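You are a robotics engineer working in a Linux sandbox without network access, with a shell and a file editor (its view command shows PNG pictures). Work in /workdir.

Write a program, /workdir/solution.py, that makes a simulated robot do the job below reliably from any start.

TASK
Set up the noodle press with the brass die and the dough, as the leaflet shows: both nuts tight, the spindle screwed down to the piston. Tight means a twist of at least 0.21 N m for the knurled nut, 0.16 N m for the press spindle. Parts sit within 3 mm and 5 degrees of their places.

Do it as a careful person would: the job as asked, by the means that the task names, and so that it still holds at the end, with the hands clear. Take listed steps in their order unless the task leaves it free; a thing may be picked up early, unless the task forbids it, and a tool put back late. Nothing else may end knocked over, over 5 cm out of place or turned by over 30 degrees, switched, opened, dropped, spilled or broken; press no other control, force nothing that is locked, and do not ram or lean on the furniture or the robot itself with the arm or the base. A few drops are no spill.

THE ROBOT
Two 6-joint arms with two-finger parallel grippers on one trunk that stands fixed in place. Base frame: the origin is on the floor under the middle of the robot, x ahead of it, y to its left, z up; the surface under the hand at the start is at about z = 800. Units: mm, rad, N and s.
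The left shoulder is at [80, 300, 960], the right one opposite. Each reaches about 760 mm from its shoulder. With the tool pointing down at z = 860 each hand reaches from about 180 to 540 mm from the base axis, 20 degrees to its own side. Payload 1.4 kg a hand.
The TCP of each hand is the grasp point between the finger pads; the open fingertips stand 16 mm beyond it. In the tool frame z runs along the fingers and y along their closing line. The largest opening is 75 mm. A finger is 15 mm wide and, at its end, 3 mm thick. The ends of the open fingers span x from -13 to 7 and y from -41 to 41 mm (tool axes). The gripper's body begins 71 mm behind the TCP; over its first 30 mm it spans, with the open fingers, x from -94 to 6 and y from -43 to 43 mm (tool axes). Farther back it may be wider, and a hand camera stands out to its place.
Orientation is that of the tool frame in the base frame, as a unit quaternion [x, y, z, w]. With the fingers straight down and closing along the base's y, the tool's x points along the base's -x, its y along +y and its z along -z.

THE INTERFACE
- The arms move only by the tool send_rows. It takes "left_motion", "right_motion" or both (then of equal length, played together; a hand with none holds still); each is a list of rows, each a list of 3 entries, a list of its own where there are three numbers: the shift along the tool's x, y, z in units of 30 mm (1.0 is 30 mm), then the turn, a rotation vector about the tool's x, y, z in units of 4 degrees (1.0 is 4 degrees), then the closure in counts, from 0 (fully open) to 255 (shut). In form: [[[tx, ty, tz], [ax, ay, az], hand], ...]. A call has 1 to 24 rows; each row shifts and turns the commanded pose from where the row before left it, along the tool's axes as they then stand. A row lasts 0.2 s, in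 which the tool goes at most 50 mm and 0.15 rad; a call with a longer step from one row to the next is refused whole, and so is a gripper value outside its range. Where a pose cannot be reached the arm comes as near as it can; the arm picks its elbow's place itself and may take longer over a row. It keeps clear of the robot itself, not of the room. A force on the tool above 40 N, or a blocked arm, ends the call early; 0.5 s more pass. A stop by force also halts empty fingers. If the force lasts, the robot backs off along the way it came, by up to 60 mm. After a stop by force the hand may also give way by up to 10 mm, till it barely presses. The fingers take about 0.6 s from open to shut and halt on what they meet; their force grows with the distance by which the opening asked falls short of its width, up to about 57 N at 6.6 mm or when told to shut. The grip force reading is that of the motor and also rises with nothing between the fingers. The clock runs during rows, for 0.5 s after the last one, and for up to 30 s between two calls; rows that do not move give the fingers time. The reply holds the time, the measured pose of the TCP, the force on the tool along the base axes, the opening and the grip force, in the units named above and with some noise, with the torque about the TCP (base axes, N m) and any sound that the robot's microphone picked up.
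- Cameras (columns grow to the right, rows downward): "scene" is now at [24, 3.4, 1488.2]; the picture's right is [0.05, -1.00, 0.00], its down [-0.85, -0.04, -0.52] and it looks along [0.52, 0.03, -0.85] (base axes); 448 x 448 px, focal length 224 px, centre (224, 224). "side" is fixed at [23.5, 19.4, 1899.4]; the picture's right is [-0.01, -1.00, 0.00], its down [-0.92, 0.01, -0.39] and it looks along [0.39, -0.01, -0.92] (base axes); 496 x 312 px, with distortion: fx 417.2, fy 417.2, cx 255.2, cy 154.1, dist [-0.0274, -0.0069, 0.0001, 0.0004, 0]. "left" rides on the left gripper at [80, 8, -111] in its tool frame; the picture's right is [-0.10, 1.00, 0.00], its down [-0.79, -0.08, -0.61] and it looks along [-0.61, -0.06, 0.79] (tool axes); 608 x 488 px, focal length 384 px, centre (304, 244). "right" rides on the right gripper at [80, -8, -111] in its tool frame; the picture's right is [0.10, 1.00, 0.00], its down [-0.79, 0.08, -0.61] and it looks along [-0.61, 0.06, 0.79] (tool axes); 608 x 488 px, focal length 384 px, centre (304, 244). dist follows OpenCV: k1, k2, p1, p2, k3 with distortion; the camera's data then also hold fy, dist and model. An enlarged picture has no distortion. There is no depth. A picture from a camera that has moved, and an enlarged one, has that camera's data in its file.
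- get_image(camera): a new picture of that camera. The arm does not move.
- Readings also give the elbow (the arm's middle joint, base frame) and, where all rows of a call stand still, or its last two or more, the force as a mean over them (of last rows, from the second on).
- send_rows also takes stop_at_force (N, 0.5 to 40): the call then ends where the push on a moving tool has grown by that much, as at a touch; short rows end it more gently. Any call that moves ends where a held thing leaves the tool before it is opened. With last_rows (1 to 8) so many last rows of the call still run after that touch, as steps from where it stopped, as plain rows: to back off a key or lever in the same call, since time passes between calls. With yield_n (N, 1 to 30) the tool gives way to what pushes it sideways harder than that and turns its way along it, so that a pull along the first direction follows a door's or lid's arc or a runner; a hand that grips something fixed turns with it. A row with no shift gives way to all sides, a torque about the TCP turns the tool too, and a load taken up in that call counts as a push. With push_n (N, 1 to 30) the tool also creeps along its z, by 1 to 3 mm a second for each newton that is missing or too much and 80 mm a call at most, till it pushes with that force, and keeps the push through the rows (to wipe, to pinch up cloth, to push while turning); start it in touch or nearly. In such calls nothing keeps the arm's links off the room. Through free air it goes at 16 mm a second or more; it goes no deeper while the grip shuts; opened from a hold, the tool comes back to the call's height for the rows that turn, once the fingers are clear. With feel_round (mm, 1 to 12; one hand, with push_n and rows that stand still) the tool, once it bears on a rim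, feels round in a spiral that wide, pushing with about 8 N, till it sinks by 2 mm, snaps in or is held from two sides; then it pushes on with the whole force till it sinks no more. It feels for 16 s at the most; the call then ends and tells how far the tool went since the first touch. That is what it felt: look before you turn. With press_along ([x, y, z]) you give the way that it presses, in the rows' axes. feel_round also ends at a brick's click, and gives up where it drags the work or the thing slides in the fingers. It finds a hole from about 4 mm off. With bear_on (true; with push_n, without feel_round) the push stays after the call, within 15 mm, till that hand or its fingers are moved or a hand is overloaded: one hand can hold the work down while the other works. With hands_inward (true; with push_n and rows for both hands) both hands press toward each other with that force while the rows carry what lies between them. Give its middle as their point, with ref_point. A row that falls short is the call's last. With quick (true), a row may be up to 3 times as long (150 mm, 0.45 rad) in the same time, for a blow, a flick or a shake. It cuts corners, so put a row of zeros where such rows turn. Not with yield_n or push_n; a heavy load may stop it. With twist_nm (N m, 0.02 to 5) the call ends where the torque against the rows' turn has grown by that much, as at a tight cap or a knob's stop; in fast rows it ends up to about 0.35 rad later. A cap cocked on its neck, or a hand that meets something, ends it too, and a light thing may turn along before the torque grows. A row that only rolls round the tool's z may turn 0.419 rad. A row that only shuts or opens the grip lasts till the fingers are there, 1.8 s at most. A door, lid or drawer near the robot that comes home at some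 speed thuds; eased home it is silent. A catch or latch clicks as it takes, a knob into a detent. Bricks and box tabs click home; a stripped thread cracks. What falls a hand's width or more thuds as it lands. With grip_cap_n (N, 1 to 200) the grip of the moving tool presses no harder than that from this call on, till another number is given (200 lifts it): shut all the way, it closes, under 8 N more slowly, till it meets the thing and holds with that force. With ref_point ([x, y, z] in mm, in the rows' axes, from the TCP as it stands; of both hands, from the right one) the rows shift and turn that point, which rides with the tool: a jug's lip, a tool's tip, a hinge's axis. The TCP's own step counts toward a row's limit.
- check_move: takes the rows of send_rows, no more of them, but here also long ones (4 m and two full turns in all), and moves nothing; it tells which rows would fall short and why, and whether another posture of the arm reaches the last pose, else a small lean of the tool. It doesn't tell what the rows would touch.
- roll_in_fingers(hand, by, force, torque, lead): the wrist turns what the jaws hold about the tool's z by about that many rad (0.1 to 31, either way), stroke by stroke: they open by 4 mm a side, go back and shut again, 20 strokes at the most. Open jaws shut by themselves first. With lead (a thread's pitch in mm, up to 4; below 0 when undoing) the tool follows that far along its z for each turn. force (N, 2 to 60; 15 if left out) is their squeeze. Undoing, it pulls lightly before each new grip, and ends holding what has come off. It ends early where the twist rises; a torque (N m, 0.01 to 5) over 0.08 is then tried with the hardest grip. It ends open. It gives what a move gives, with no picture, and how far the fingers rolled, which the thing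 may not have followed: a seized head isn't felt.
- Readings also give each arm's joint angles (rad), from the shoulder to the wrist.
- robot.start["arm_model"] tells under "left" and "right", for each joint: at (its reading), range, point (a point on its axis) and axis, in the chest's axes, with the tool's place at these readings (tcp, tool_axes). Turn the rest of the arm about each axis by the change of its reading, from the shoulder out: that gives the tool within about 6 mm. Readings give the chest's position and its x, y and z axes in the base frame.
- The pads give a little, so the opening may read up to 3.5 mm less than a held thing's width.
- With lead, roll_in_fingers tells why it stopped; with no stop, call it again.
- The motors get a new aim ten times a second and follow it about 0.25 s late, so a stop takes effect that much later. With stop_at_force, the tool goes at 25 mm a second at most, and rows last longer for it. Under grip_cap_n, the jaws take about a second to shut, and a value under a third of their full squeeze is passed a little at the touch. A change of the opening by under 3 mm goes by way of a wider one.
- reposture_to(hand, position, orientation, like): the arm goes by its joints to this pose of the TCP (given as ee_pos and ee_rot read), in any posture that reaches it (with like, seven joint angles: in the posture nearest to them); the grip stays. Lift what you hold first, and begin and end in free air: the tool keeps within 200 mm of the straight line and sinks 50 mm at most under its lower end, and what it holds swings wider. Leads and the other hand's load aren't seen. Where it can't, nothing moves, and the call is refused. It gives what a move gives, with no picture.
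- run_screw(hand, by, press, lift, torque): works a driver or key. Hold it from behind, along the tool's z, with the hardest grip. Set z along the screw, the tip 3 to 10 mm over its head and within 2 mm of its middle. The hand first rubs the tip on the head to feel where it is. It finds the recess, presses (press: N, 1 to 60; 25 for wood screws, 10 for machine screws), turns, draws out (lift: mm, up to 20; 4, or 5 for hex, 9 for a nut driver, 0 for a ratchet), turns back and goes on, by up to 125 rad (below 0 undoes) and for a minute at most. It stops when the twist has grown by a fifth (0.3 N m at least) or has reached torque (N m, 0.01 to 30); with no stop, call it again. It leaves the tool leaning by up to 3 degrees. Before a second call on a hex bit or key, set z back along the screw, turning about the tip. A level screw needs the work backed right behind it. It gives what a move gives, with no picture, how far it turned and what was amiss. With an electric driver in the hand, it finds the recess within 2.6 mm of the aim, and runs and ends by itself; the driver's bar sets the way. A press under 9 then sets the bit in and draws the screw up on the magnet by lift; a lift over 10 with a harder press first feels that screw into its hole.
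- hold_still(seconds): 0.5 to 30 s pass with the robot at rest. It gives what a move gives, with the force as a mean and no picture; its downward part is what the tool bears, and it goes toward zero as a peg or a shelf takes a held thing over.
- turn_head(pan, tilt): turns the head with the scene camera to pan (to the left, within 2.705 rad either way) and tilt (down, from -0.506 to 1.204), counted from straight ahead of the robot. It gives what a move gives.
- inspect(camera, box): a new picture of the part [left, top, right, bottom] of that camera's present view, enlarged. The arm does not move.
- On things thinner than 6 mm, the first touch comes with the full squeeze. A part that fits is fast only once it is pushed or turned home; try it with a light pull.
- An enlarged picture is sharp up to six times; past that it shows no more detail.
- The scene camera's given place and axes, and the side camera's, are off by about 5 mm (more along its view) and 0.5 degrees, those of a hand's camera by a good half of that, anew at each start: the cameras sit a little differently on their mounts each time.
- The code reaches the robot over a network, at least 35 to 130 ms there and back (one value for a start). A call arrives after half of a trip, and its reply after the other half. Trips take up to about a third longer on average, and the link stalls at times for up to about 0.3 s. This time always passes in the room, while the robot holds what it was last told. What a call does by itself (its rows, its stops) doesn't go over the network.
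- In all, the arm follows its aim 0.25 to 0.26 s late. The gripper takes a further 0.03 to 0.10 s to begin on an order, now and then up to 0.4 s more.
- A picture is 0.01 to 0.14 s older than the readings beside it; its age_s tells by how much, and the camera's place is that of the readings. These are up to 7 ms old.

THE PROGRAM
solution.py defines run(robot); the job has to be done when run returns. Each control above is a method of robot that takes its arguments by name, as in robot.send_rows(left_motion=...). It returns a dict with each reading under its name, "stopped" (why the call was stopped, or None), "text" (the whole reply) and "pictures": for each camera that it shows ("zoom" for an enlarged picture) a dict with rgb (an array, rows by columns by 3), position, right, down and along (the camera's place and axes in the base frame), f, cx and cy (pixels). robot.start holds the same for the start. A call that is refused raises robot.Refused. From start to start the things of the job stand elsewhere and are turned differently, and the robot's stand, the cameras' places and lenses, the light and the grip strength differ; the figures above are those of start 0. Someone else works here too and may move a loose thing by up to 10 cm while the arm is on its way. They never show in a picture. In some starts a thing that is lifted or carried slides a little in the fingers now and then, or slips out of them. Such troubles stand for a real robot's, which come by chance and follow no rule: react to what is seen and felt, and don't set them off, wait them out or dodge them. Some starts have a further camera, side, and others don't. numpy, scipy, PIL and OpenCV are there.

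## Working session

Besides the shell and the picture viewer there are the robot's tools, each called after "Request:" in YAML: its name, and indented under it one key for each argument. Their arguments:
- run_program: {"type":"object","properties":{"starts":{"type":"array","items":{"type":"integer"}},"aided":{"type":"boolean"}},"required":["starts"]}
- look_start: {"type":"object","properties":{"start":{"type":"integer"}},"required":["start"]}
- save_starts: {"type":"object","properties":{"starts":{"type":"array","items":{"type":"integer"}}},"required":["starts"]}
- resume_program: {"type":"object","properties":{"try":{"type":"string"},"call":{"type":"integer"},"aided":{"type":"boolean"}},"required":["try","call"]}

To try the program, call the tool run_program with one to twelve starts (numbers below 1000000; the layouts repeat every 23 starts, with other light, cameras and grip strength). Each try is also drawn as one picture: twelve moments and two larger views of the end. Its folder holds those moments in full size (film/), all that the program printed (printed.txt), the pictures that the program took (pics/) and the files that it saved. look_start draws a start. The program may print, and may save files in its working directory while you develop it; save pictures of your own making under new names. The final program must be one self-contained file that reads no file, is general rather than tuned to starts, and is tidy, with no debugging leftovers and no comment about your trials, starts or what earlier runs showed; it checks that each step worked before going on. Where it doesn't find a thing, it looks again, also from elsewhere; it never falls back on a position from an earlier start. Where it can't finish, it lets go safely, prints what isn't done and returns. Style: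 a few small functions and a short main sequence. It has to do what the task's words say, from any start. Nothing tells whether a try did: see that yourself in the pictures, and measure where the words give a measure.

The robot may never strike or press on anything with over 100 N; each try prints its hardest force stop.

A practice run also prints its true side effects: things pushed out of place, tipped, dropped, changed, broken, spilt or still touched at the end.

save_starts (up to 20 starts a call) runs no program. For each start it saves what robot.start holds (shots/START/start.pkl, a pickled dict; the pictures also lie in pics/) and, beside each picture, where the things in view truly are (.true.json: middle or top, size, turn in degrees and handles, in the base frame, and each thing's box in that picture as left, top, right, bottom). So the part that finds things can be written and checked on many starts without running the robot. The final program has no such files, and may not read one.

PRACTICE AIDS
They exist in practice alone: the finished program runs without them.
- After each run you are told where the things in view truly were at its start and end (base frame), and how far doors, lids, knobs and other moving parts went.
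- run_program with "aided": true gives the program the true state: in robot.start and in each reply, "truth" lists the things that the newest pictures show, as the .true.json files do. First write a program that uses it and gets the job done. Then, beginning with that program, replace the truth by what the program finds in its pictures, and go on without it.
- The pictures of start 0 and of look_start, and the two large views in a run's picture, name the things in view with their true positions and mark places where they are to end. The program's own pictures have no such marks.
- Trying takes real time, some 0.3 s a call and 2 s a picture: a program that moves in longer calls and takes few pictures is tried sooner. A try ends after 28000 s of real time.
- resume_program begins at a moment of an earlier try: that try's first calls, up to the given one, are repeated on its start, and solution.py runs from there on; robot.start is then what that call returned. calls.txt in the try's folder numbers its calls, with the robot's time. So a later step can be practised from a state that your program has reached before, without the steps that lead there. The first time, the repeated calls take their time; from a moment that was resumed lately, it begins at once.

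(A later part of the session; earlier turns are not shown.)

```bash
cd /workdir; cat src/a_geometry.py src/b_parts.py src/c_belief.py
```

```text
"""Sets up the noodle press: die, barrel, dough, piston, yoke, both nuts, spindle.

Every part has a small solid model. Its edges are matched in the pictures, and one Kalman
filter holds the poses of the parts together with the errors of the arms and the cameras.
The top of the press is too high for an upright tool, so the hands lean and turn the nuts
and the spindle in strokes about the thread's own axis.  Units: mm, rad, N.
"""
from collections import namedtuple
from functools import cached_property

import cv2
import numpy as np
from scipy.linalg import block_diag
from scipy.spatial import ConvexHull, Delaunay
from scipy.spatial.transform import Rotation

DEG = np.pi / 180
UP = np.array([0., 0., 1.])
TABLE = 800.
ORIGIN = np.array([400., 0., 900.])     # twists are taken about this point


class Failed(Exception):
    """A step that could not be done."""


# ---------------------------------------------------------------- frames

def norm(v):
    return np.linalg.norm(v, axis=-1)


def rot(vector):
    return Rotation.from_rotvec(vector).as_matrix()


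def rotvec(R):
    return Rotation.from_matrix(R).as_rotvec()


def frame(position=(0, 0, 0), R=np.eye(3)):
    T = np.eye(4)
    T[:3, :3], T[:3, 3] = R, position
    return T


def inv(T):
    return np.linalg.inv(T)


def apply(T, points):
    return np.asarray(points, float) @ np.swapaxes(T[..., :3, :3], -1, -2) + \
        (T[:3, 3] if T.ndim == 2 else T[:, None, :3, 3])


def turned(angle):
    return frame(R=rot(angle * UP))


def raised(T, height):
    return frame(height * UP) @ T


def heading(T):
    return np.arctan2(T[1, 0], T[0, 0])


def tilt(T):
    return np.arccos(np.clip(T[2, 2], -1, 1))


def between(A, B, share):
    turn = rotvec(B[:3, :3] @ A[:3, :3].T)
    return frame(A[:3, 3] + share * (B[:3, 3] - A[:3, 3]), rot(share * turn) @ A[:3, :3])


# ---------------------------------------------------------------- solids

def ring(x, radius, z):
    """Points and tangents along a level circle."""
    t = np.linspace(0, 2 * np.pi, 56 if radius > 10 else 20, endpoint=False)
    return np.c_[x + radius * np.cos(t), radius * np.sin(t), z + 0 * t,
                 -np.sin(t), np.cos(t), 0 * t]


def line(a, b):
    """Points and tangents along a straight edge."""
    a, step = np.array(a, float), np.subtract(b, a)
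    count = int(np.clip(norm(step) / 3, 3, 24))
    share = np.arange(1, count + 1)[:, None] / (count + 1)
    return np.c_[a + share * step, np.tile(step / norm(step), (count, 1))]


def cylinder_span(x, radius, start, way):
    """Where rays enter and leave an endless upright cylinder."""
    p, d = start[:, :2] - (x, 0), way[:, :2]
    a, b = (d * d).sum(1) + 1e-12, (p * d).sum(1)
    half = np.sqrt(np.maximum(b * b - a * ((p * p).sum(1) - radius ** 2), 0))
    return (-b - half) / a, (-b + half) / a


class Solid:
    """A convex body within planes and, if it has a radius, a cylinder; it may have bores."""

    def __init__(self, colour, planes, corners, outline, radius=0, x=0, bores=()):
        self.colour, self.planes, self.corners = colour, np.array(planes, float), corners
        self.outline, self.radius, self.x, self.bores = outline, radius, x, bores

    def edges(self, eye):
        if not self.radius:
            return self.outline
        dx, dy = eye[0] - self.x, eye[1]
        side = np.arccos(min(1, self.radius / np.hypot(dx, dy)))
        low, high = self.corners[:, 2].min(), self.corners[:, 2].max()
        feet = [(self.x + self.radius * np.cos(t), self.radius * np.sin(t))
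                for t in np.arctan2(dy, dx) + np.array([side, -side])]
        return self.outline + [line((*p, low), (*p, high)) for p in feet if high - low > 3]

    def blocks(self, start, way, length):
        rate = way @ self.planes[:, :3].T + 1e-12
        t = -(start @ self.planes[:, :3].T + self.planes[:, 3] + .05) / rate
        enter = np.where(rate < 0, t, 0).max(1).clip(0)
        leave = np.minimum(np.where(rate > 0, t, 1e4).min(1), length)
        if self.radius:
            first, last = cylinder_span(self.x, self.radius - .05, start, way)
            enter, leave = np.maximum(enter, first), np.minimum(leave, last)
        hit = leave - enter > .3
        for x, radius in self.bores:
            first, last = cylinder_span(x, radius + .05, start, way)
            hit &= (first > enter + .2) | (last < leave - .2)
        return hit

    def distance(self, points):
        depth = points @ self.planes[:, :3].T + self.planes[:, 3]
        if self.radius:
            side = norm(points[..., :2] - (self.x, 0)) - self.radius
            depth = np.stack([depth.max(-1), side], -1)
        else:
            low, high = self.corners.min(0), self.corners.max(0)
            boxed = norm(np.maximum(np.maximum(low - points, points - high), 0))
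            return np.where(boxed > 0, np.maximum(boxed, depth.max(-1)), depth.max(-1))
        return norm(depth.clip(0)) + depth.max(-1).clip(max=0)


class Bar(Solid):
    """A box with rounded edges; only its silhouette shows."""

    def __init__(self, colour, half, height, rounding):
        core = np.subtract(half, rounding)
        self.middle, self.rounding = height * UP, rounding
        outline = plate(colour, [core[:2]], height - core[2], height + core[2]).outline
        outline += [line(self.middle + core * (x, y, -1), self.middle + core * (x, y, 1))
                    for x in (-1, 1) for y in (-1, 1)]
        body = plate(colour, [core[:2] + rounding / 2], *height + np.array([-1, 1]) * (core[2] + rounding / 2))
        super().__init__(colour, body.planes, body.corners, outline)

    def edges(self, eye):
        found = []
        for edge in self.outline:
            outward = np.sign(edge[0, :3] - self.middle) * (1 - abs(edge[0, 3:]))
            normal = np.cross(edge[0, 3:], edge[0, :3] - eye)
            normal *= np.sign(normal @ outward) / norm(normal)
            if (normal * outward > -1e-6).all():
                found.append(edge + np.r_[self.rounding * normal, 0, 0, 0])
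        return found


def tube(colour, radius, low, high, bore=0, x=0, rims=(0, 1)):
    levels = [(low, high)[i] for i in rims]
    outline = [ring(x, r, z) for r in (radius, bore) if r for z in levels]
    corners = np.vstack([ring(x, radius, z)[::4, :3] for z in (low, high)])
    return Solid(colour, [(0, 0, 1, -high), (0, 0, -1, low)], corners, outline,
                 radius, x, [(x, bore)] if bore else [])


def plate(colour, quarter, low, high, bores=(), rims=(0, 1)):
    """A prism whose plan is the given quarter, mirrored both ways."""
    q = np.array(quarter, float)
    plan = np.r_[q, q[::-1] * (-1, 1), -q, q[::-1] * (1, -1)]
    levels = [(low, high)[i] for i in rims]
    outline = [ring(x, r, z) for x, r in bores for z in levels]
    for a, b in zip(plan, np.roll(plan, -1, 0)):
        outline += [line((*a, z), (*b, z)) for z in levels]
    return hull(colour, [(*p, z) for p in plan for z in (low, high)], outline, bores)


def hull(colour, corners, outline=(), bores=()):
    planes = np.unique(ConvexHull(corners).equations.round(6), axis=0)
    return Solid(colour, planes, np.array(corners, float), list(outline), bores=bores)


# ---------------------------------------------------------------- the parts

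POST, SHELF, SHOULDER, STUD = 68., 85., 174.3, 190.     # the stand: post distance and heights
FACE = [(-210, -96, 0), (210, -96, 0), (210, 55, 265), (-210, 55, 265)]     # of the leaflet


def cup(colour):
    return [tube(colour, 29.75, 6, 21, 27.5, rims=[1]), tube(colour, 29.75, 6, 9, rims=[0]),
            tube(colour, 23.5, 1.5, 6, rims=[]), tube(colour, 22.2, 0, 1.5, rims=[0])]


SHAPES = {
    'stand': [plate('green', [(89.3, 64.3)], 0, 15.8, rims=[1]),
              plate('green', [(80.8, 13.6), (20, 35.9)], SHELF - 7.5, SHELF, [(0, 24)])]
    + [solid for x in (-POST, POST) for solid in (
        tube('any', 6.95, 16, SHELF - 7.5, x=x, rims=[0]),
        tube('any', 6.95, SHELF, SHOULDER, x=x),
        tube('any', 3.8, SHOULDER, STUD, x=x, rims=[]))],
    'die': cup('brass'),
    'spare die': cup('any'),
    'barrel': [tube('any', 25.75, 0, 85, 22.65)],
    'dough': [tube('any', 21, 3, 45), tube('any', 18, 0, 48)],
    'piston': [tube('blue', 21.8, 2, 14), tube('blue', 8, 14, 33.5), tube('blue', 20, 0, 2, rims=[])],
    'yoke': [plate('green', [(80.9, 13.9)], 0, 7.9, [(-POST, 4.8), (POST, 4.8)]),
             tube('brass', 13, 7.9, 18, 7.5)],
    'nut': [tube('black', 14.6, 5, 16, rims=[0]), tube('black', 13.9, 16, 16.8, 4.1, rims=[1]),
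            tube('black', 10, 0, 5, rims=[])],
    'spindle': [Bar('red', (28, 8, 8), 76, 2.5), tube('thread', 5.3, 0, 68, rims=[])],
    'block': [plate('wood', [(40, 40)], 0, 12, rims=[1]), tube('wood', 18, 12, 45, 7.4)],
    'board': [plate('wood', [(35, 35)], 0, 8, rims=[1])],
    'leaflet': [hull('any', [(x, y, z) for x in (-210, 210) for y, z in ((-96, 0), (55, 265), (96, 0))],
                     [line(a, b) for a, b in zip(FACE, np.roll(FACE, 1, 0))])],
    'trunk': [plate('black', [(385, 172)], -100, 48)]
    + [hull('black', [(side * 300 + x, y, z) for x in (-60, 60) for y in (0, -135) for z in (0, 210)])
       for side in (-1, 1)],
}

# How to hold a part: the fingertips' height on it, its width there, the squeeze.
GRIPS = {'die': (8.5, 60, 35), 'barrel': (62, 52, 45), 'dough': (33, 42, 15), 'piston': (20, 16, 30),
         'yoke': (7.5, 26, 55), 'nut': (5.5, 29.5, 57), 'spindle': (67, 56, 50)}
SHAFT = (28, 13, 40)                    # a fallen spindle may have to be taken by its thread

# Where a part goes, as heights on the stand: of its foot at first touch, at release and at rest.
FLOOR = SHELF + 3
SEATS = {'die': (SHELF, SHELF - 6, SHELF - 6), 'barrel': (SHELF + 15, FLOOR, FLOOR),
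         'dough': (FLOOR + 85, FLOOR + 55, FLOOR), 'piston': (FLOOR + 85, FLOOR + 66, FLOOR + 48),
         'yoke': (STUD, SHOULDER, SHOULDER), 'nut': (STUD, STUD - 2, SHOULDER + 8),
         'spindle': (SHOULDER + 18, SHOULDER + 16, FLOOR + 82)}

# A thread's pitch, and the twist in N m that counts as tight.
THREADS = {'nut': (1.25, .21), 'spindle': (5., .16)}


def headings(first, last, step, pose=np.eye(4)):
    return [turned(angle * DEG) @ pose for angle in range(first, last, step)]


def lying(height, middle, angle=90):
    return frame((0, middle, height), rot([angle * DEG, 0, 0]))


# The ways in which things may rest on the table, apart from upright and round.
RESTS = {'stand': headings(0, 180, 5), 'yoke': headings(0, 180, 4), 'leaflet': headings(-130, -50, 2),
         'block': headings(0, 90, 6), 'board': headings(0, 90, 6), 'spindle': headings(0, 180, 9)}
TOPPLED = {'barrel': headings(0, 180, 9, lying(26, 42)), 'dough': headings(0, 180, 12, lying(21, 24)),
           'spindle': headings(0, 360, 6, lying(7, 76)), 'piston': headings(0, 360, 12, lying(26, 8, 125))}

TIP = np.array([6.5, 0, 15.5])      # the fingers' lowest corner when the tool leans

# A finger in sections: tool z, near and far tool x, thickness.
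FINGER = [(15.5, 6.5, -3, 3), (-8, 7, -23, 9), (-46, 8, -48, 26), (-70, 8, -92, 26)]


def hand_solids(opening):
    solids = [hull('black', [(x, y, z) for x in (8, -94) for y in (-62, 62) for z in (-62, -100)]),
              tube('black', 38, -250, -100, x=-42, rims=[])]
    for side in (-1, 1):
        for pair in zip(FINGER, FINGER[1:]):
            solids.append(hull('black', [(x, side * (opening / 2 + y), z)
                                         for z, near, far, thick in pair
                                         for x in (near + .7, far - .7) for y in (-.7, thick + .7)]))
    return solids


def finger_outline(opening):
    """The fingers' edges as the hand's own camera sees them."""
    inner = [(-8.3, 0, 13.1), (-25.2, 0, -10.4), (-46.2, 0, -42.4)]
    outer = [(6.3, 2.6, 13.1), (6.3, 7.1, -12.2), (6.3, 15.7, -32.4)]
    edges = [line(*(np.add(pair, (0, opening / 2, 0)) * (1, side, 1)))
             for side in (-1, 1) for run in (inner, outer) for pair in zip(run, run[1:])]
    return [hull('black', np.r_[np.eye(3), [(0, 0, 0)]] - 500 * UP, edges)]


def hand_balls(opening, side):
    """Balls (x, y, z, radius) that fill the hand, its camera and its wrist."""
    levels = np.array([14, 8, 1, -8, -18, -30, -44, -58])
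    near, far, thick = (np.interp(-levels, -np.array(FINGER)[:, 0], column)
                        for column in np.array(FINGER).T[1:])
    balls = [np.c_[x, way * (opening + thick) / 2, levels, thick / 2]
             for way in (-1, 1) for x in (near - thick / 2, far + thick / 2)]
    balls += [[(x, y, -84, 23)] for x in (-74, -12) for y in (-42, 0, 42)]
    return np.vstack(balls + [[(80, 8 * side, -114, 28), (45, 0, -120, 16), (-42, 0, -135, 45),
                               (55, 0, -72, 12), (32, 0, -40, 8)]])


# ---------------------------------------------------------------- what is known, and how well

class Belief:
    """One Gaussian over the values of all blocks (poses and arm errors)."""

    def __init__(self):
        self.blocks, self.cov = [], np.zeros((0, 0))

    def add(self, block, sigma):
        block.slots = np.arange(len(sigma)) + len(self.cov)
        self.blocks.append(block)
        self.cov = block_diag(self.cov, np.diag(np.square(sigma)))

    def loosen(self, slots, root, keep=1.):
        self.cov[slots] *= np.reshape(keep, (-1, 1))
        self.cov[:, slots] *= keep
        self.cov[np.ix_(slots, slots)] += root @ root.T

    def root(self):
        scale = np.sqrt(np.diag(self.cov)) + 1e-12
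        values, vectors = np.linalg.eigh(self.cov / np.outer(scale, scale))
        return scale[:, None] * (vectors * np.sqrt(values.clip(0)))[:, values > 1e-10]

    def values(self):
        return [block.value for block in self.blocks]

    def set(self, values, change=None):
        for block, value in zip(self.blocks, values):
            block.value = value if change is None else block.changed(value, change[block.slots])


def spread(across, along, lean=0., spin=0.):
    """Standard deviations of a pose in its own axes: two in mm, two in degrees."""
    return np.array([across, across, along, lean * DEG, lean * DEG, spin * DEG])


class Node:
    """An uncertain pose, given in the frame of its parent."""

    def __init__(self, belief, parent, value, sigma):
        self.belief, self.parent, self.value = belief, parent, value
        belief.add(self, sigma)

    @staticmethod
    def changed(value, change):
        return value @ frame(change[:3], rot(change[3:]))

    def pose(self):
        return self.parent.pose() @ self.value if self.parent else self.value

    def jacobian(self):
        J = self.parent.jacobian() if self.parent else np.zeros((6, len(self.belief.cov)))
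        T = self.pose()
        R = T[:3, :3]
        J[:, self.slots] = np.block([[R, np.cross(R.T, ORIGIN - T[:3, 3]).T], [0 * R, R]])
        return J

    def put(self, parent, pose, sigma):
        """Starts afresh from this pose in the base frame."""
        self.parent, self.value = parent, inv(parent.pose()) @ pose
        self.belief.loosen(self.slots, np.diag(sigma), keep=0.)

    def freedom(self):
        """Takes from a change of pose what a grip forbids: a held part slides only between the pads."""
        if not isinstance(self.parent, Arm):
            return np.eye(6)
        closing = np.outer(self.value[1, :3], self.value[1, :3])
        return block_diag(np.eye(3) - .85 * closing, .3 * np.eye(3) + .7 * closing)

    def loosen(self, sigma):
        self.belief.loosen(self.slots, self.freedom() * sigma)


class Part(Node):
    def __init__(self, belief, name, kind):
        super().__init__(belief, None, np.eye(4), np.zeros(6))
        self.name, self.kind, self.grip = name, kind, GRIPS.get(kind)
        self.share, self.missed = 0., []    # how well it matched when found; where a hand missed it
        self.grasps = []                    # the hands and directions with which picking it up failed

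    @property
    def solids(self):
        return SHAPES[self.kind]

    @property
    def known(self):
        return self.parent is not None

    def corners(self):
        return np.vstack([solid.corners for solid in self.solids])

    def middle(self):
        return apply(self.pose(), (self.corners().min(0) + self.corners().max(0)) / 2)
```

Request:
run_program:
  starts: [72,80]
  aided: true

```text
start 72: the program ran to its end; ended at 509 s after 315 calls; force stops 0; side effects: none; picture: runs/028_start72/film.png
truly, at the start (base frame, mm): press stand middle [412.0, -61.0, 895.0], turned -85.0 degrees; round noodle die middle [285.0, 38.0, 810.0], turned -71.0 degrees; press barrel middle [544.0, 72.0, 842.0], turned -7.0 degrees; rice dough roll middle [255.0, 353.0, 824.0], turned 157.0 degrees; press piston middle [459.0, 123.0, 817.0], turned -76.0 degrees; press yoke middle [331.0, -407.0, 809.0], turned -99.0 degrees; knurled nut middle [235.0, -103.0, 808.0], turned 135.0 degrees; knurled nut middle [548.0, -59.0, 808.0], turned 63.0 degrees; press spindle middle [480.0, -289.0, 854.0], turned -57.0 degrees; dough board middle [410.0, 260.0, 804.0], turned -86.0 degrees; spindle block middle [480.0, -289.0, 822.0], turned -72.0 degrees; flat noodle die middle [300.0, 155.0, 810.0], turned -90.0 degrees; steel bowl middle [540.0, -595.0, 830.0], turned 90.0 degrees; tea towel middle [650.0, 518.0, 803.0]; leaflet middle [716.0, 103.0, 933.0], turned -82.0 degrees
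truly, at the end (base frame, mm): press stand middle [412.0, -61.0, 895.0], turned -85.0 degrees; round noodle die middle [285.0, 38.0, 810.0], turned -71.0 degrees; press barrel middle [544.0, 74.0, 842.0], turned -6.0 degrees; rice dough roll middle [255.0, 353.0, 824.0], turned 157.0 degrees; press piston middle [433.0, 136.0, 817.0], turned 62.0 degrees; press yoke middle [331.0, -407.0, 809.0], turned -99.0 degrees; knurled nut middle [235.0, -103.0, 808.0], turned 135.0 degrees; knurled nut middle [548.0, -59.0, 808.0], turned 63.0 degrees; press spindle middle [563.0, 23.0, 807.0], turned -86.0 degrees; flat noodle die middle [300.0, 155.0, 810.0], turned -90.0 degrees; dough board middle [410.0, 260.0, 804.0], turned -86.0 degrees; spindle block middle [479.0, -289.0, 822.0], turned -72.0 degrees
truly, parts that move: shiny gas stove cartridge lid turns from 0 (shut) to 105 (open) degrees: -0 at the start, -0 to -0 on the way, -0 at the end
trouble: no hand can take the spindle
trouble: no hand can take the spindle
trouble: no hand can take the spindle
trouble: no hand can take the spindle
trouble: no hand can take the spindle
trouble: no hand can take the spindle

start 80: the program ran to its end; ended at 420 s after 273 calls; force stops 0; side effects: none; picture: runs/028_start80/film.png
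truly, at the start (base frame, mm): press stand middle [464.0, -74.0, 895.0], turned 114.0 degrees; round noodle die middle [225.0, 18.0, 810.0], turned 152.0 degrees; press barrel middle [506.0, 157.0, 842.0], turned 28.0 degrees; rice dough roll middle [285.0, 299.0, 824.0], turned 51.0 degrees; press piston middle [328.0, -50.0, 817.0], turned 8.0 degrees; press yoke middle [310.0, -342.0, 809.0], turned 39.0 degrees; knurled nut middle [369.0, 91.0, 808.0], turned -5.0 degrees; knurled nut middle [311.0, -171.0, 808.0], turned -157.0 degrees; press spindle middle [556.0, -274.0, 854.0], turned -66.0 degrees; dough board middle [410.0, 210.0, 804.0], turned -86.0 degrees; spindle block middle [556.0, -274.0, 822.0], turned -81.0 degrees; flat noodle die middle [300.0, 105.0, 810.0], turned -90.0 degrees; tea towel middle [650.0, 468.0, 803.0]; steel bowl middle [540.0, -645.0, 830.0], turned 90.0 degrees; leaflet middle [683.0, 2.0, 933.0], turned -93.0 degrees
truly, at the end (base frame, mm): press stand middle [464.0, -74.0, 895.0], turned 114.0 degrees; round noodle die middle [225.0, 18.0, 810.0], turned 152.0 degrees; press barrel middle [506.0, 157.0, 842.0], turned 28.0 degrees; rice dough roll middle [285.0, 299.0, 824.0], turned 51.0 degrees; press piston middle [299.0, -69.0, 817.0], turned 167.0 degrees; press yoke middle [310.0, -342.0, 809.0], turned 39.0 degrees; knurled nut middle [369.0, 91.0, 808.0], turned -5.0 degrees; knurled nut middle [311.0, -171.0, 808.0], turned -157.0 degrees; press spindle middle [534.0, 79.0, 807.0], turned -96.0 degrees; dough board middle [410.0, 210.0, 804.0], turned -86.0 degrees; flat noodle die middle [300.0, 105.0, 810.0], turned -90.0 degrees; spindle block middle [555.0, -274.0, 822.0], turned -81.0 degrees
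truly, parts that move: shiny gas stove cartridge lid turns from 0 (shut) to 105 (open) degrees: -0 at the start, -0 to -0 on the way, -0 at the end
trouble: no hand can take the spindle
trouble: no hand can take the spindle
trouble: no hand can take the spindle
trouble: no hand can take the spindle
trouble: no hand can take the spindle
trouble: no hand can take the spindle
```

```bash
cd /workdir; cat src/d_vision.py src/e_arm.py
```

```text
# ---------------------------------------------------------------- pictures

def ramp(x, low, high):
    return np.clip((x - low) / (high - low), 0, 1)


def colour_cast(rgb):
    """The tint of a wide picture, as the log gain of each channel: most bright things here are grey."""
    level = np.log(np.reshape(rgb, (-1, 3))[::5] + 8.)
    bright = level[(level.mean(1) > np.median(level)) & (level.max(1) < 5.5)]
    return np.median(np.r_[bright - bright[:, 1:2], np.zeros((100, 3))], 0).astype(np.float32)


def colour_maps(rgb, cast):
    """How well each pixel agrees with each material's colour, from 0 to 1."""
    level = np.log(cv2.GaussianBlur(rgb.astype(np.float32), (0, 0), .8) * np.exp(-cast) + 8)
    red, blue = level[..., 0] - level[..., 1], level[..., 2] - level[..., 1]
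    return {'any': np.ones_like(red), 'thread': np.ones_like(red),
            'green': ramp(-red, .03, .2) * ramp(-blue, -.25, -.1),
            'brass': ramp(np.exp(level[..., 1]) * (1 - np.exp(blue)), 14, 32) * ramp(-red, -.65, -.45),
            'wood': ramp(-blue, .17, .3) * ramp(red, .1, .19) * ramp(-red, -.9, -.7),
            'blue': ramp(blue, .1, .3) * ramp(-red, .1, .3),
            'red': cv2.dilate(ramp(red, .38, .6), np.ones((7, 7))),        # glare greys its rim
            'black': ramp(-level.max(2), -5.1, -4.4) * ramp(-abs(red - .15), -.55, -.35)
            * ramp(-blue, -.5, -.3)}


class View:
    """A picture, together with the node of the camera that took it."""

    def __init__(self, picture, camera):
        self.camera, self.rgb = camera, np.asarray(picture['rgb'])
        self.f, self.centre = picture['f'], np.array([picture['cx'], picture['cy']]) - .5
        self.size = np.array(self.rgb.shape[1::-1])
        self.cache = {}
        self.tries = []

    @cached_property
    def image(self):
        return cv2.GaussianBlur(16 * np.sqrt(self.rgb.astype(np.float32) + 12), (0, 0), .7)

    @cached_property
    def colours(self):
        return colour_maps(self.rgb, self.camera.cast)

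    @cached_property
    def half(self):
        cx, cy = (self.centre + .5) / 2
        rgb = cv2.resize(self.rgb, None, fx=.5, fy=.5, interpolation=cv2.INTER_AREA)
        return View(dict(rgb=rgb, f=self.f / 2, cx=cx, cy=cy), self.camera)

    def cut(self, points):
        """The part of the picture round these points."""
        pixels = self.project(points)
        low = np.clip(pixels.min(0) - 20, 0, self.size - 40).astype(int)
        high = np.clip(pixels.max(0) + 20, low + 40, self.size).astype(int)
        cx, cy = self.centre + .5 - low
        return View(dict(rgb=self.rgb[low[1]:high[1], low[0]:high[0]], f=self.f, cx=cx, cy=cy), self.camera)

    def project(self, points):
        seen = apply(inv(self.camera.pose()), points)
        return self.centre + self.f * seen[..., :2] / np.maximum(seen[..., 2:], 1)

    def contains(self, pixels, margin=4):
        return ((pixels > margin) & (pixels < self.size - 1 - margin)).all(-1)

    def sample(self, image, pixels):
        grid = pixels.astype(np.float32)
        return cv2.remap(image, grid[..., 0], grid[..., 1], cv2.INTER_LINEAR,
                         borderMode=cv2.BORDER_REPLICATE)

    def edge_maps(self, colour, blur):
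        """For eight directions, how near each pixel is to an edge beside that colour."""
        if 'edges' not in self.cache:
            gx, gy = (cv2.Sobel(self.image, cv2.CV_32F, *d) / 8 for d in ((1, 0), (0, 1)))
            xx, xy, yy = ((a * b).sum(2) for a, b in ((gx, gx), (gx, gy), (gy, gy)))
            slope = np.array([np.sqrt(abs(xx * c * c + 2 * xy * c * s + yy * s * s)) for c, s in
                              np.float32([(np.cos(a), np.sin(a)) for a in np.arange(8) * np.pi / 8])])
            slope = (slope - 1.5 * np.roll(slope, 4, 0) - .8).clip(0)
            self.cache['edges'] = slope / (slope + 6)
        if (colour, blur) not in self.cache:
            beside = .2 + .8 * cv2.dilate(self.colours[colour], np.ones((5, 5)))
            maps = np.array([cv2.GaussianBlur(m * beside, (0, 0), blur) for m in self.cache['edges']])
            maps[:, [0, -1]] = maps[:, :, [0, -1]] = 0
            self.cache[colour, blur] = np.minimum(maps * np.hypot(blur, 1.2), 1).astype(np.float16)
        return self.cache[colour, blur]

    def support(self, edges, pixels, blur):
        """The mean edge response for each of many placings (pixels: placings, points, 2)."""
        u, v = np.moveaxis(np.clip(pixels + .5, 0, self.size - 1).astype(int), -1, 0)
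        way = np.round(np.arctan2(edges.normal[:, 1], edges.normal[:, 0]) * 8 / np.pi).astype(int) % 8
        total = 0.
        for colour in set(edges.colour):
            own = edges.colour == colour
            total += self.edge_maps(colour, blur)[way[own], v[:, own], u[:, own]].sum(1, dtype=float)
        return total / len(way)

    def nearest_edges(self, edges, reach):
        """Searches across the model's edges: the offset to a real edge, and its strength."""
        steps = np.arange(-reach - 3, reach + 3.01, .5)
        across = edges.pixel[:, None] + steps[:, None] * edges.normal[:, None]
        along = edges.normal[:, None, ::-1] * (1, -1)
        profile = sum(self.sample(self.image, across + k * along) for k in (-1.2, 0, 1.2)) / 3
        slope = norm(profile[:, 5:-3] - profile[:, 3:-5])[:, 1:-1]
        beside = np.zeros(across.shape[:2])
        for colour in set(edges.colour):
            own = edges.colour == colour
            beside[own] = self.sample(self.colours[colour], across[own])
        beside = .2 + .8 * np.maximum(beside[:, 1:-11], beside[:, 11:-1])
        left, middle, right, steps = slope[:, :-2], slope[:, 1:-1], slope[:, 2:], steps[6:-6]
        strength = ramp(middle, 2, 10) * beside * (middle > left) * (middle >= right)
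        merit = strength * np.minimum(middle, 40) ** .5 * np.exp(-2 * (steps / reach) ** 2)
        best = np.arange(len(merit)), merit.argmax(1)
        bend = np.minimum(left[best] - 2 * middle[best] + right[best], -1e-6)
        return steps[best[1]] + np.clip((left[best] - right[best]) / bend / 4, -.3, .3), strength[best]


class Edges:
    """The points of some parts' edges that a view should show."""

    def __init__(self, view, parts, others=(), most=None):
        eye = view.camera.pose()[:3, 3]
        bodies = [(body.solids, body.pose()) for body in (*parts, *others)]
        rows, colour, owner = [], [], []
        for index, (solids, T) in enumerate(bodies[:len(parts)]):
            sharp = view.f > 2 * norm(T[:3, 3] - eye)           # a thread then has no plain outline
            for solid in solids:
                for edge in () if sharp and solid.colour == 'thread' else solid.edges(apply(inv(T), eye)):
                    rows.append(np.c_[apply(T, edge[:, :3]), edge[:, 3:] @ T[:3, :3].T,
                                      np.full(len(edge), len(rows))])
                    colour += [solid.colour] * len(edge)
                    owner += [index] * len(edge)
        rows = np.vstack(rows)
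        shown = np.flatnonzero(view.contains(view.project(rows[:, :3])))
        for solids, T in bodies:
            start = apply(inv(T), rows[shown, :3])
            way = apply(inv(T), eye) - start
            length = norm(way)
            free = np.ones(len(shown), bool)
            for solid in solids:
                if solid.distance(apply(inv(T), eye)) > 0:
                    free &= ~solid.blocks(start, way / length[:, None], length)
            shown = shown[free]
        if most:
            shown = shown[::len(shown) // most + 1]
        self.parts, self.point, self.group = parts, rows[shown, :3], rows[shown, 6].astype(int)
        self.colour, self.owner = np.array(colour)[shown], np.array(owner)[shown]
        self.pixel = view.project(self.point)
        tangent = view.project(self.point + .1 * rows[shown, 3:6]) - self.pixel
        self.stretch = 10 * norm(tangent)                       # pixels per mm along the edge
        self.normal = tangent[:, ::-1] * (-1, 1) / (norm(tangent)[:, None] + 1e-9)
        self.scale = view.f / norm(self.point - eye)            # pixels per mm

    def swelling(self):
        """How far each edge would shift if its part were a little larger than its model."""
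        columns = np.zeros((len(self.point), len(self.parts)))
        for index in set(self.owner):
            own = self.owner == index
            outward = self.pixel[own] - self.pixel[own].mean(0)
            columns[own, index] = (self.normal[own] * outward).sum(1) / (norm(outward).mean() + 1)
        return .4 * self.scale[:, None] * columns

    def jacobian(self, view):
        """How each pixel (points, 2) moves with the belief's state."""
        T = view.camera.pose()
        seen = apply(inv(T), self.point)
        rate = (T[:3, :2].T - (seen[:, :2] / seen[:, 2:])[..., None] * T[:3, 2]) \
            * (view.f / seen[:, 2])[:, None, None]
        twist = np.concatenate([rate, np.cross((self.point - ORIGIN)[:, None], rate)], 2)
        relative = np.array([part.jacobian() for part in self.parts]) - view.camera.jacobian()
        return twist @ relative[self.owner]


def anneal(view, edges, J):
    """A random search, coarse to fine, for the state that lays the edges on the picture's."""
    _, gain, basis = np.linalg.svd(J.reshape(-1, J.shape[2]), full_matrices=False)
    gain /= np.sqrt(len(J))
    basis, gain = basis[gain > .3], gain[gain > .3]
    if not len(gain):
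        return np.zeros(J.shape[2])
    J = (J @ basis.T).reshape(-1, len(gain)).T.astype(np.float32)
    random = np.random.default_rng(0)
    blurs = [b for b in (8, 5, 3) if gain[0] > 2 * b] + [1.8, 1.]
    tries = 1.2 * random.normal(size=(6000 if gain[0] > 6 else 1500, len(gain)))
    for blur in np.repeat(blurs, 2):
        pixels = edges.pixel + (tries @ J).reshape(len(tries), -1, 2)
        merit = 150 * view.support(edges, pixels, blur) - (tries ** 2).sum(1) / 2
        best = tries[np.argsort(-merit)[:50]]
        jitter = np.minimum(.6 * blur / gain, .6) * random.uniform(.2, 1.3, (1200, 1))
        tries = np.r_[best, np.repeat(best, 24, 0) + jitter * random.normal(size=jitter.shape)]
    return best[0] @ basis


def align(view, parts, others, root):
    """The state that best explains a picture, given the root of its covariance: the shares of all
    edges and of the first part's that match, the change of state, and the information gained."""
    belief = view.camera.belief
    before, edges = belief.values(), Edges(view, parts, others, most=160)
    if len(edges.point) < 16:
        return 0., 0., None, None
    state, growth = anneal(view, edges, edges.jacobian(view) @ root), np.zeros(len(parts))
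    for reach in (4, 3, 2.5, 2, 2):
        belief.set(before, root @ state)
        edges = Edges(view, parts, others)
        if len(edges.point) < 16:
            belief.set(before)
            return 0., 0., None, None
        slack, sizes = np.hypot(.3, .15 * edges.scale), edges.swelling()      # the models' own error
        edges.pixel += edges.normal * (sizes @ growth)[:, None]
        reach += round(2 * np.median(slack) - .8)
        offset, strength = view.nearest_edges(edges, reach)
        match = strength / (1 + (offset / (.35 * reach)) ** 2) ** 2
        fellows = np.bincount(edges.group, match)[edges.group]
        weight = match / (.5 / np.minimum(edges.stretch, 1) + .5 * fellows * slack ** 2)
        rates = (edges.normal[:, :, None] * edges.jacobian(view)).sum(1)
        J, offset = rates @ root, offset + sizes @ growth + rates @ root @ state
        grow = np.linalg.solve(weight * sizes.T @ sizes + np.eye(len(parts)), weight * sizes.T)
        weighted = weight * rates.T - (weight * rates.T) @ sizes @ grow
        state = np.linalg.solve(root.T @ weighted @ J + np.eye(len(state)), root.T @ weighted @ offset)
        growth = grow @ (offset - J @ state)
    belief.set(before)
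    view.tries.append((edges, match, state))
    own = match[edges.owner == 0]
    return match.mean(), own.sum() / max(len(own), 16), root @ state, weighted @ rates


def leeway(view, part, stray):
    """The root of the covariance that a part adds by straying; from afar its depth cannot be told."""
    ray = apply(inv(part.pose()), view.camera.pose()[:3, 3])
    seen = np.eye(3) - np.outer(ray, ray) / (ray @ ray) * (norm(ray) > 300 and stray[2] > 0)
    return np.eye(len(part.belief.cov))[:, part.slots] @ part.freedom() @ block_diag(seen, np.eye(3)) * stray


def fit(view, parts, others=(), need=.25, stray=np.zeros(6)):
    """Corrects the belief by one picture, unless fewer edges match than needed. A poor match is tried
    again, allowing for twice the errors and for the first part having strayed, then for the stand too.
    Returns the share of the first part's edges that matched."""
    belief = view.camera.belief
    root = prior = belief.root()
    share, own, change, information = align(view, parts, others, root)
    loose = [leeway(view, parts[0], stray)] * int(min(share, own) < .45)
    loose += [np.c_[loose[0], leeway(view, part, spread(5, 0, 0, 5))]
              for part in parts if part.kind == 'stand' and share < .33]
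    for extra in loose:
        second = align(view, parts, others, np.c_[2 * prior, extra])
        if second[0] + second[1] > share + own + .12:
            share, own, change, information = second
            root = np.c_[prior, extra]
    view.result = share, own, change
    if share < need:
        return 0.
    belief.set(belief.values(), change)
    belief.cov = root @ np.linalg.solve(root.T @ information @ root + np.eye(root.shape[1]), root.T)
    if parts[0].kind == 'spindle':
        fit_thread(view, parts[0])
    return own


def fit_thread(view, spindle):
    """Corrects the belief by where the spindle's thread shows, which is known by its pitch."""
    belief, T, eye = spindle.belief, spindle.pose(), view.camera.pose()[:3, 3]
    side = np.cross(T[:3, 2], eye - T[:3, 3])
    if view.f * norm(side) < 1.2 * norm(eye - T[:3, 3]) ** 2:
        return
    side /= norm(side)
    heights, steps = np.arange(0, 68, .5), np.arange(-30, 30.1, .25)
    pixels = view.project(apply(T, heights[:, None] * UP)[:, None] + steps[:, None] * side)
    strip = view.sample(view.image, pixels).mean(2)
    rows, offsets = [], []
    for first in range(2, 96, 13):
        band = slice(first, first + 40)
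        waves = [abs(np.hanning(40) * np.exp(2j * np.pi * heights[band] / pitch) @ strip[band]) / 10
                 for pitch in (THREADS['spindle'][0], 10)]
        stripes = ramp(waves[0] - .5 * waves[1], 2, 8) * view.contains(pixels[band]).all(0)
        across = abs(np.arange(-10, 10.1, .25))
        score = np.convolve(stripes, np.where(across < 7, 1, -1) / 55, 'same')
        if score.max() > .5:
            offsets.append(steps[score > score.max() - .08].mean())
            point = apply(T, heights[band].mean() * UP)
            rows.append(np.r_[side, np.cross(point - ORIGIN, side)]
                        @ (spindle.jacobian() - view.camera.jacobian()))
    view.result += (np.round(offsets, 1),)
    agree = abs(offsets - np.median(offsets or [0])) < 2.5
    if agree.sum() > max(1, len(rows) / 2):
        J, offsets = np.array(rows)[agree], np.array(offsets)[agree]
        gain = belief.cov @ J.T @ inv(J @ belief.cov @ J.T + .5 * np.eye(len(J)))
        belief.set(belief.values(), gain @ offsets)
        belief.cov -= gain @ J @ belief.cov

# ---------------------------------------------------------------- the arms

JOINTS = [0, 1, 3, 4, 5, 6]
FRICTION = np.array([6, 24, 18, 22, 18, 16]) * 1e-3     # how far each joint trails its aim
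PLAY = np.full(6, .12 * DEG)                            # what the calibration leaves unexplained
PARKED = np.array([-.5, -.45, 1.95, 1.15, .82, -1.65])  # aside, the camera toward the middle


class Arm:
    """One arm: its kinematics, its estimated errors, and the rows that move it."""

    def __init__(self, robot, belief, name):
        self.robot, self.belief, self.name = robot, belief, name
        self.side = 1 if name == 'left' else -1
        model, chest = robot.start['arm_model'][name], robot.start['chest position']
        self.home, self.range = np.array(model['at'])[JOINTS], np.array(model['range'])[JOINTS]
        self.points = np.array(model['point'])[JOINTS] + chest
        self.axes = np.array(model['axis'])[JOINTS]
        self.axes /= norm(self.axes)[:, None]
        self.tool = frame(np.add(model['tcp'], chest), rot(rotvec(np.transpose(model['tool_axes']))))
        self.value = np.zeros(18)                       # per joint: zero error, sag, play
        belief.add(self, np.r_[np.array([1, 2, 2, 3, 3, 3]) * DEG, np.full(6, .002), PLAY])
        self.q, self.closure, self.held = self.home, 0, None
        self.checked, self.adrift = False, False
        self.leads = np.array([-FRICTION, FRICTION])    # aim less reading, going down and going up
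        self.read(robot.start)
        self.aim, self.parked = self.chain(np.array([self.q, PARKED]))[0]
        self.mount = inv(self.aim) @ camera_pose(robot.start['pictures'][name])
        self.camera = Node(belief, self, self.mount, spread(2, 2.5, .3, .3))
        self.camera.cast = colour_cast(robot.start['pictures'][name]['rgb'])
        fingers = Node(belief, self, np.eye(4), spread(.3, .5))
        fingers.kind, fingers.solids = 'fingers', finger_outline(self.opening)
        fit(View(robot.start['pictures'][name], self.camera), [fingers])

    def chain(self, q):
        """The tool's pose and the joints' points and axes, for one or many sets of angles."""
        turn = (np.atleast_2d(q) - self.home)[:, :, None, None]
        T, points, axes = np.tile(np.eye(4), (len(turn), 1, 1)), [], []
        for j, (point, axis) in enumerate(zip(self.points, self.axes)):
            points.append(T[:, :3, :3] @ point + T[:, :3, 3])
            axes.append(T[:, :3, :3] @ axis)
            K, link = np.cross(np.eye(3), axis), np.tile(np.eye(4), (len(turn), 1, 1))
            link[:, :3, :3] += np.sin(turn[:, j]) * K + (1 - np.cos(turn[:, j])) * (K @ K)
            link[:, :3, 3] = point - link[:, :3, :3] @ point
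            T = T @ link
        result = T @ self.tool, np.stack(points, 1), np.stack(axes, 1)
        return result if np.ndim(q) == 2 else [item[0] for item in result]

    def load(self, q):
        """Roughly the torque of the arm's own weight on each joint, N m."""
        _, points, axes = self.chain(q)
        arms = points[..., None, 1:, :] - points[..., :, None, :]
        masses = np.triu(np.tile([.5, 1., .8, .5, .6], (6, 1)))
        return .0098 * (np.cross(arms, -UP) * axes[..., None, :] * masses[..., None]).sum((-1, -2))

    def true(self, q):
        return q + self.value[:6] + self.value[6:12] * self.load(q) + self.value[12:]

    def solve(self, poses, start=None):
        """The angles that give these poses, and by how much they fall short."""
        poses = np.reshape(poses, (-1, 4, 4))
        q = np.tile(self.home if start is None else start, (len(poses), 1))
        if start is None:
            dx, dy = (poses[:, :2, 3] - 120 * poses[:, :2, 2] - self.points[0, :2]).T
            q[:, 0] = np.arctan2(dy, dx) * self.axes[0, 2]
        for _ in range(25):
            T, points, axes = self.chain(q)
            miss = np.c_[poses[:, :3, 3] - T[:, :3, 3],
                         200 * rotvec(poses[:, :3, :3] @ np.swapaxes(T[:, :3, :3], 1, 2))]
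            if norm(miss).max() < .01:
                break
            J = np.concatenate([np.cross(axes, T[:, None, :3, 3] - points), 200 * axes], 2)
            step = np.linalg.solve(J @ np.swapaxes(J, 1, 2) + 30 * np.eye(6), J @ miss[..., None])[..., 0]
            q = np.clip(q + step / np.maximum(abs(step).max(1, keepdims=True) / .5, 1), *self.range.T)
        return q, norm(miss)

    def angles(self, poses, start=None):
        """The readings at which the tool truly has these poses, and the room left to the limits."""
        q, miss = self.solve(poses, start)
        q = 2 * q - self.true(q)
        low = np.maximum(self.range[:, 0], [-9, -9, .45, -9, .25, -9])
        high = np.minimum(self.range[:, 1], [9, 9, 2.7, 1.47, 2.9, 9])
        return q, np.where(miss < .5, np.minimum(q - low, high - q).min(1), -1)

    @staticmethod
    def changed(value, change):
        return value + change

    def pose(self):
        if self.cached[0] is not self.value:
            self.cached = self.value, self.chain(self.true(self.q))
        return self.cached[1][0]

    def corners(self):
        return np.vstack([solid.corners for solid in self.solids])

    def jacobian(self):
        self.pose()
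        _, points, axes = self.cached[1]
        twists = np.c_[np.cross(axes, ORIGIN - points), axes].T
        J = np.zeros((6, len(self.belief.cov)))
        J[:, self.slots] = np.c_[twists, twists * self.load(self.q), twists]
        return J

    def locate(self, reading, joints=None):
        """Takes in a reading of the tool's pose and, if given, the coarser one of the joints."""
        q = self.solve(reading, self.q)[0][0]
        if joints is not None:
            T, points, axes = self.chain(q)
            J = np.c_[np.cross(axes, T[:3, 3] - points), 70 * axes]
            q = q + np.linalg.solve(J @ J.T / 150 ** 2 + np.eye(6), np.array(joints)[JOINTS] - q)
        keep = np.exp(-abs(q - self.q) / .2 - 1e-3)
        self.belief.loosen(self.slots[12:], np.diag(PLAY * np.sqrt(1 - keep ** 2)), keep)
        self.q, self.value, self.cached = q, self.value * np.r_[np.ones(12), keep], (None, None)

    def read(self, reply):
        def own(key):
            return np.array(reply[f'{self.name}_{key}'], float)
        self.locate(frame(own('ee_pos'), Rotation.from_quat(own('ee_rot')).as_matrix()), own('joint angles'))
        self.force, self.torque = own('ft_force'), own('ft_torque')
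        self.opening = float(own('opening'))
        self.solids = hand_solids(round(self.opening))

    def rows_to(self, aims):
        """Rows that lead the commanded pose through these poses, in steps that are allowed."""
        rows, passed = [], [self.aim]
        for aim in aims:
            start = passed[-1]
            whole = inv(start) @ aim
            count = int(max(norm(whole[:3, 3]) / 48, norm(rotvec(whole[:3, :3])) / .145)) + 1
            for k in range(1, count + 1):
                passed.append(between(start, aim, k / count))
                step = inv(passed[-2]) @ passed[-1]
                rows.append([(step[:3, 3] / 30).tolist(), (rotvec(step[:3, :3]) / (4 * DEG)).tolist(),
                             int(self.closure)])
        return rows, passed

    def send(self, aims, **options):
        """Plays commanded poses, one a row. Returns why the arm stopped early, or None."""
        rows, passed = self.rows_to(aims)
        for first in range(0, len(rows), 24):
            reply = self.robot.send_rows(**{self.name + '_motion': rows[first:first + 24]}, **options)
            self.read(reply)
            self.aim = passed[min(first + 24, len(rows))]
            stopped = reply['stopped'] or ('out of reach' if 'out of reach' in reply['text'] else None)
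            if stopped:
                break
        if stopped or self.adrift:
            self.resync()
        if self.held and self.closure == 255 and (self.opening < 6 or 'left the tool' in str(stopped)):
            part, self.held = self.held, None
            part.parent = None
            raise Failed(f'the {part.name} slipped out')
        return stopped

    def follow(self, path, rest=2, free=True, **options):
        """Moves along joint angles, one set a row, each joint led by what its friction takes.
        A move in free air also teaches how much that is."""
        aims, start, way = [], self.q, np.zeros(6)
        for step, q in zip(np.diff([start, *path], axis=0), path):
            way = np.clip(way + step / .004, -1, 1)
            lead = self.leads.mean(0) + way * np.ptp(self.leads, axis=0) / 2
            aims.append(np.clip(q + lead, self.range[:, 0] + .01, self.range[:, 1] - .01))
        stopped = self.send(self.chain(np.array(aims + aims[-1:] * rest))[0], **options)
        if free and not stopped:
            way = np.where(abs(way) == 1, way, np.sign(self.q - start) * (abs(self.q - start) > .006))
            self.leads += .4 * (way == [[-1], [1]]) * (aims[-1] - self.q - self.leads).clip(-.03, .03)
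            half = np.clip(np.ptp(self.leads, axis=0) / 2, .6 * FRICTION, 1.8 * FRICTION)
            self.leads = self.leads.mean(0).clip(-.015, .015) + np.array([-half, half])
            if abs(path[-1] - self.q).max() > .025:
                self.resync()
        return stopped

    def sweep(self, stations, speed=40., **options):
        """Moves through sets of joint angles, easing in and out; speed is in mm a row."""
        stations = np.vstack([self.q, stations])
        poses = self.chain(stations)[0]
        turns = norm(rotvec(poses[1:, :3, :3] @ np.swapaxes(poses[:-1, :3, :3], 1, 2)))
        lengths = np.maximum(norm(np.diff(poses[:, :3, 3], axis=0)), 330 * turns) + 1e-6
        marks = np.r_[0, np.cumsum(lengths)]
        count = int(marks[-1] / speed) + 2
        pace = np.cumsum(np.minimum(np.minimum(np.arange(count), np.arange(count)[::-1]) + .7, 2))
        path = np.array([np.interp(pace / pace[-1] * marks[-1], marks, q) for q in stations.T]).T
        return self.follow(path, **options)

    def glide(self, goal, speed=15., **options):
        """Moves the tool straight to a pose, or as near as the joints allow."""
        start = self.pose()
        count = int(norm(goal[:3, 3] - start[:3, 3]) / 25) + 1
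        path, _ = self.angles([between(start, goal, k / count) for k in range(1, count + 1)], self.q)
        return self.sweep(path, speed, **options)

    def above(self, q, height):
        """These readings with the fingertips higher by the shoulder alone."""
        T, points, axes = self.chain(q)
        return q + np.eye(6)[1] * height / np.cross(axes[1], apply(T, TIP) - points[1])[2]

    def rise(self, height, speed=8., **options):
        """Moves up or down by the shoulder alone; friction keeps the other joints where they are."""
        path = np.linspace(self.q, self.above(self.q, height), int(abs(height) / speed) + 2)
        return self.follow(path[1:], **options)

    def nudge(self, change):
        """Shifts some joints a little. They stick and slip, so each backs off and comes in anew."""
        goal, back = self.q + change, -.022 * np.sign(abs(change))
        return self.follow([goal + back, goal + back, goal + back / 2, goal])

    def wiggle(self, centre, radius):
        """Circles the wrist round some readings while the shoulder keeps pressing, so that a held
        part finds its seat."""
        middle = self.solve(self.aim, self.q)[0][0]
        middle[3:5] = (centre + self.leads.mean(0))[3:5]
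        row = np.arange(1, 25)[:, None]
        size = np.interp(row, [0, 2, 15, 23], [0, 1, 1, 0]) * (FRICTION + radius / 185)
        circle = np.eye(6)[3] * np.cos(row * np.pi / 4) + np.eye(6)[4] * np.sin(row * np.pi / 4)
        self.send(self.chain(middle + size * circle)[0])

    def resync(self):
        """Gives the arm an absolute aim where it stands. Rows only add to the aim, which a stop
        or a pose near the joints' limits shifts unseen."""
        self.aim = self.chain(self.q + self.leads.mean(0))[0]
        try:
            self.read(self.robot.reposture_to(
                hand=self.name, position=self.aim[:3, 3].tolist(), like=np.insert(self.q, 2, 0).tolist(),
                orientation=Rotation.from_matrix(self.aim[:3, :3]).as_quat().tolist()))
            self.adrift = False
        except self.robot.Refused:                      # too near the body; once more after the next move
            self.adrift = True

    def grip(self, opening, force=200):
        self.closure = round(255 * (1 - np.clip(opening / 75, 0, 1)))
        self.send([self.aim], grip_cap_n=force)

    def offset(self, tool, points):
        """By how much some points of the tool would miss their places in the pose `tool` if the
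        shoulder alone lowered it, and the turns of the other joints that would mend that."""
        goal, q = apply(tool, points), self.true(self.q)
        for _ in range(3):
            q = self.above(q, (goal - apply(self.chain(q)[0], points))[:, 2].mean())
        T, pivots, axes = self.chain(q)
        miss = (goal - apply(T, points)) * (1, 1, .4)
        rates = (np.cross(axes[:, None], apply(T, points) - pivots[:, None]) * (1, 1, .4)).reshape(6, -1)
        rates -= np.outer(rates[:, 2::3].sum(1) / rates[1, 2::3].sum(), rates[1])
        rates[[0, 2, 5]] *= len(points) > 1
        change = np.linalg.solve(rates @ rates.T + 100 * np.eye(6), rates @ miss.ravel())
        return norm(miss).max(), change, abs(change) * norm(rates) / np.sqrt(len(points))

    def line_up(self, tool, points, tolerance):
        """Sets the arm so that the shoulder alone would lower some points of the tool to their goal."""
        level = apply(self.pose(), TIP)[2]
        for attempt in range(9):
            miss, change, effect = self.offset(tool, points)
            if miss < tolerance * (1 + .1 * attempt):
                break
            q = self.q + change.clip(-.08, .08) * (effect >= min(.5 * tolerance, effect.max()))
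            sunk = level - apply(self.chain(self.true(q))[0], TIP)[2]
            if self.nudge((self.above(q, sunk) if abs(sunk) > 3 else q) - self.q):
                break


def camera_pose(picture):
    axes = np.c_[picture['right'], picture['down'], picture['along']]
    return frame(picture['position'], rot(rotvec(axes)))


def leaning(azimuth, lean):
    """The tool pointing down and, by `lean`, toward `azimuth`; the fingers close level."""
    return rot(azimuth * UP) @ rot([0, np.pi - lean, 0])
```

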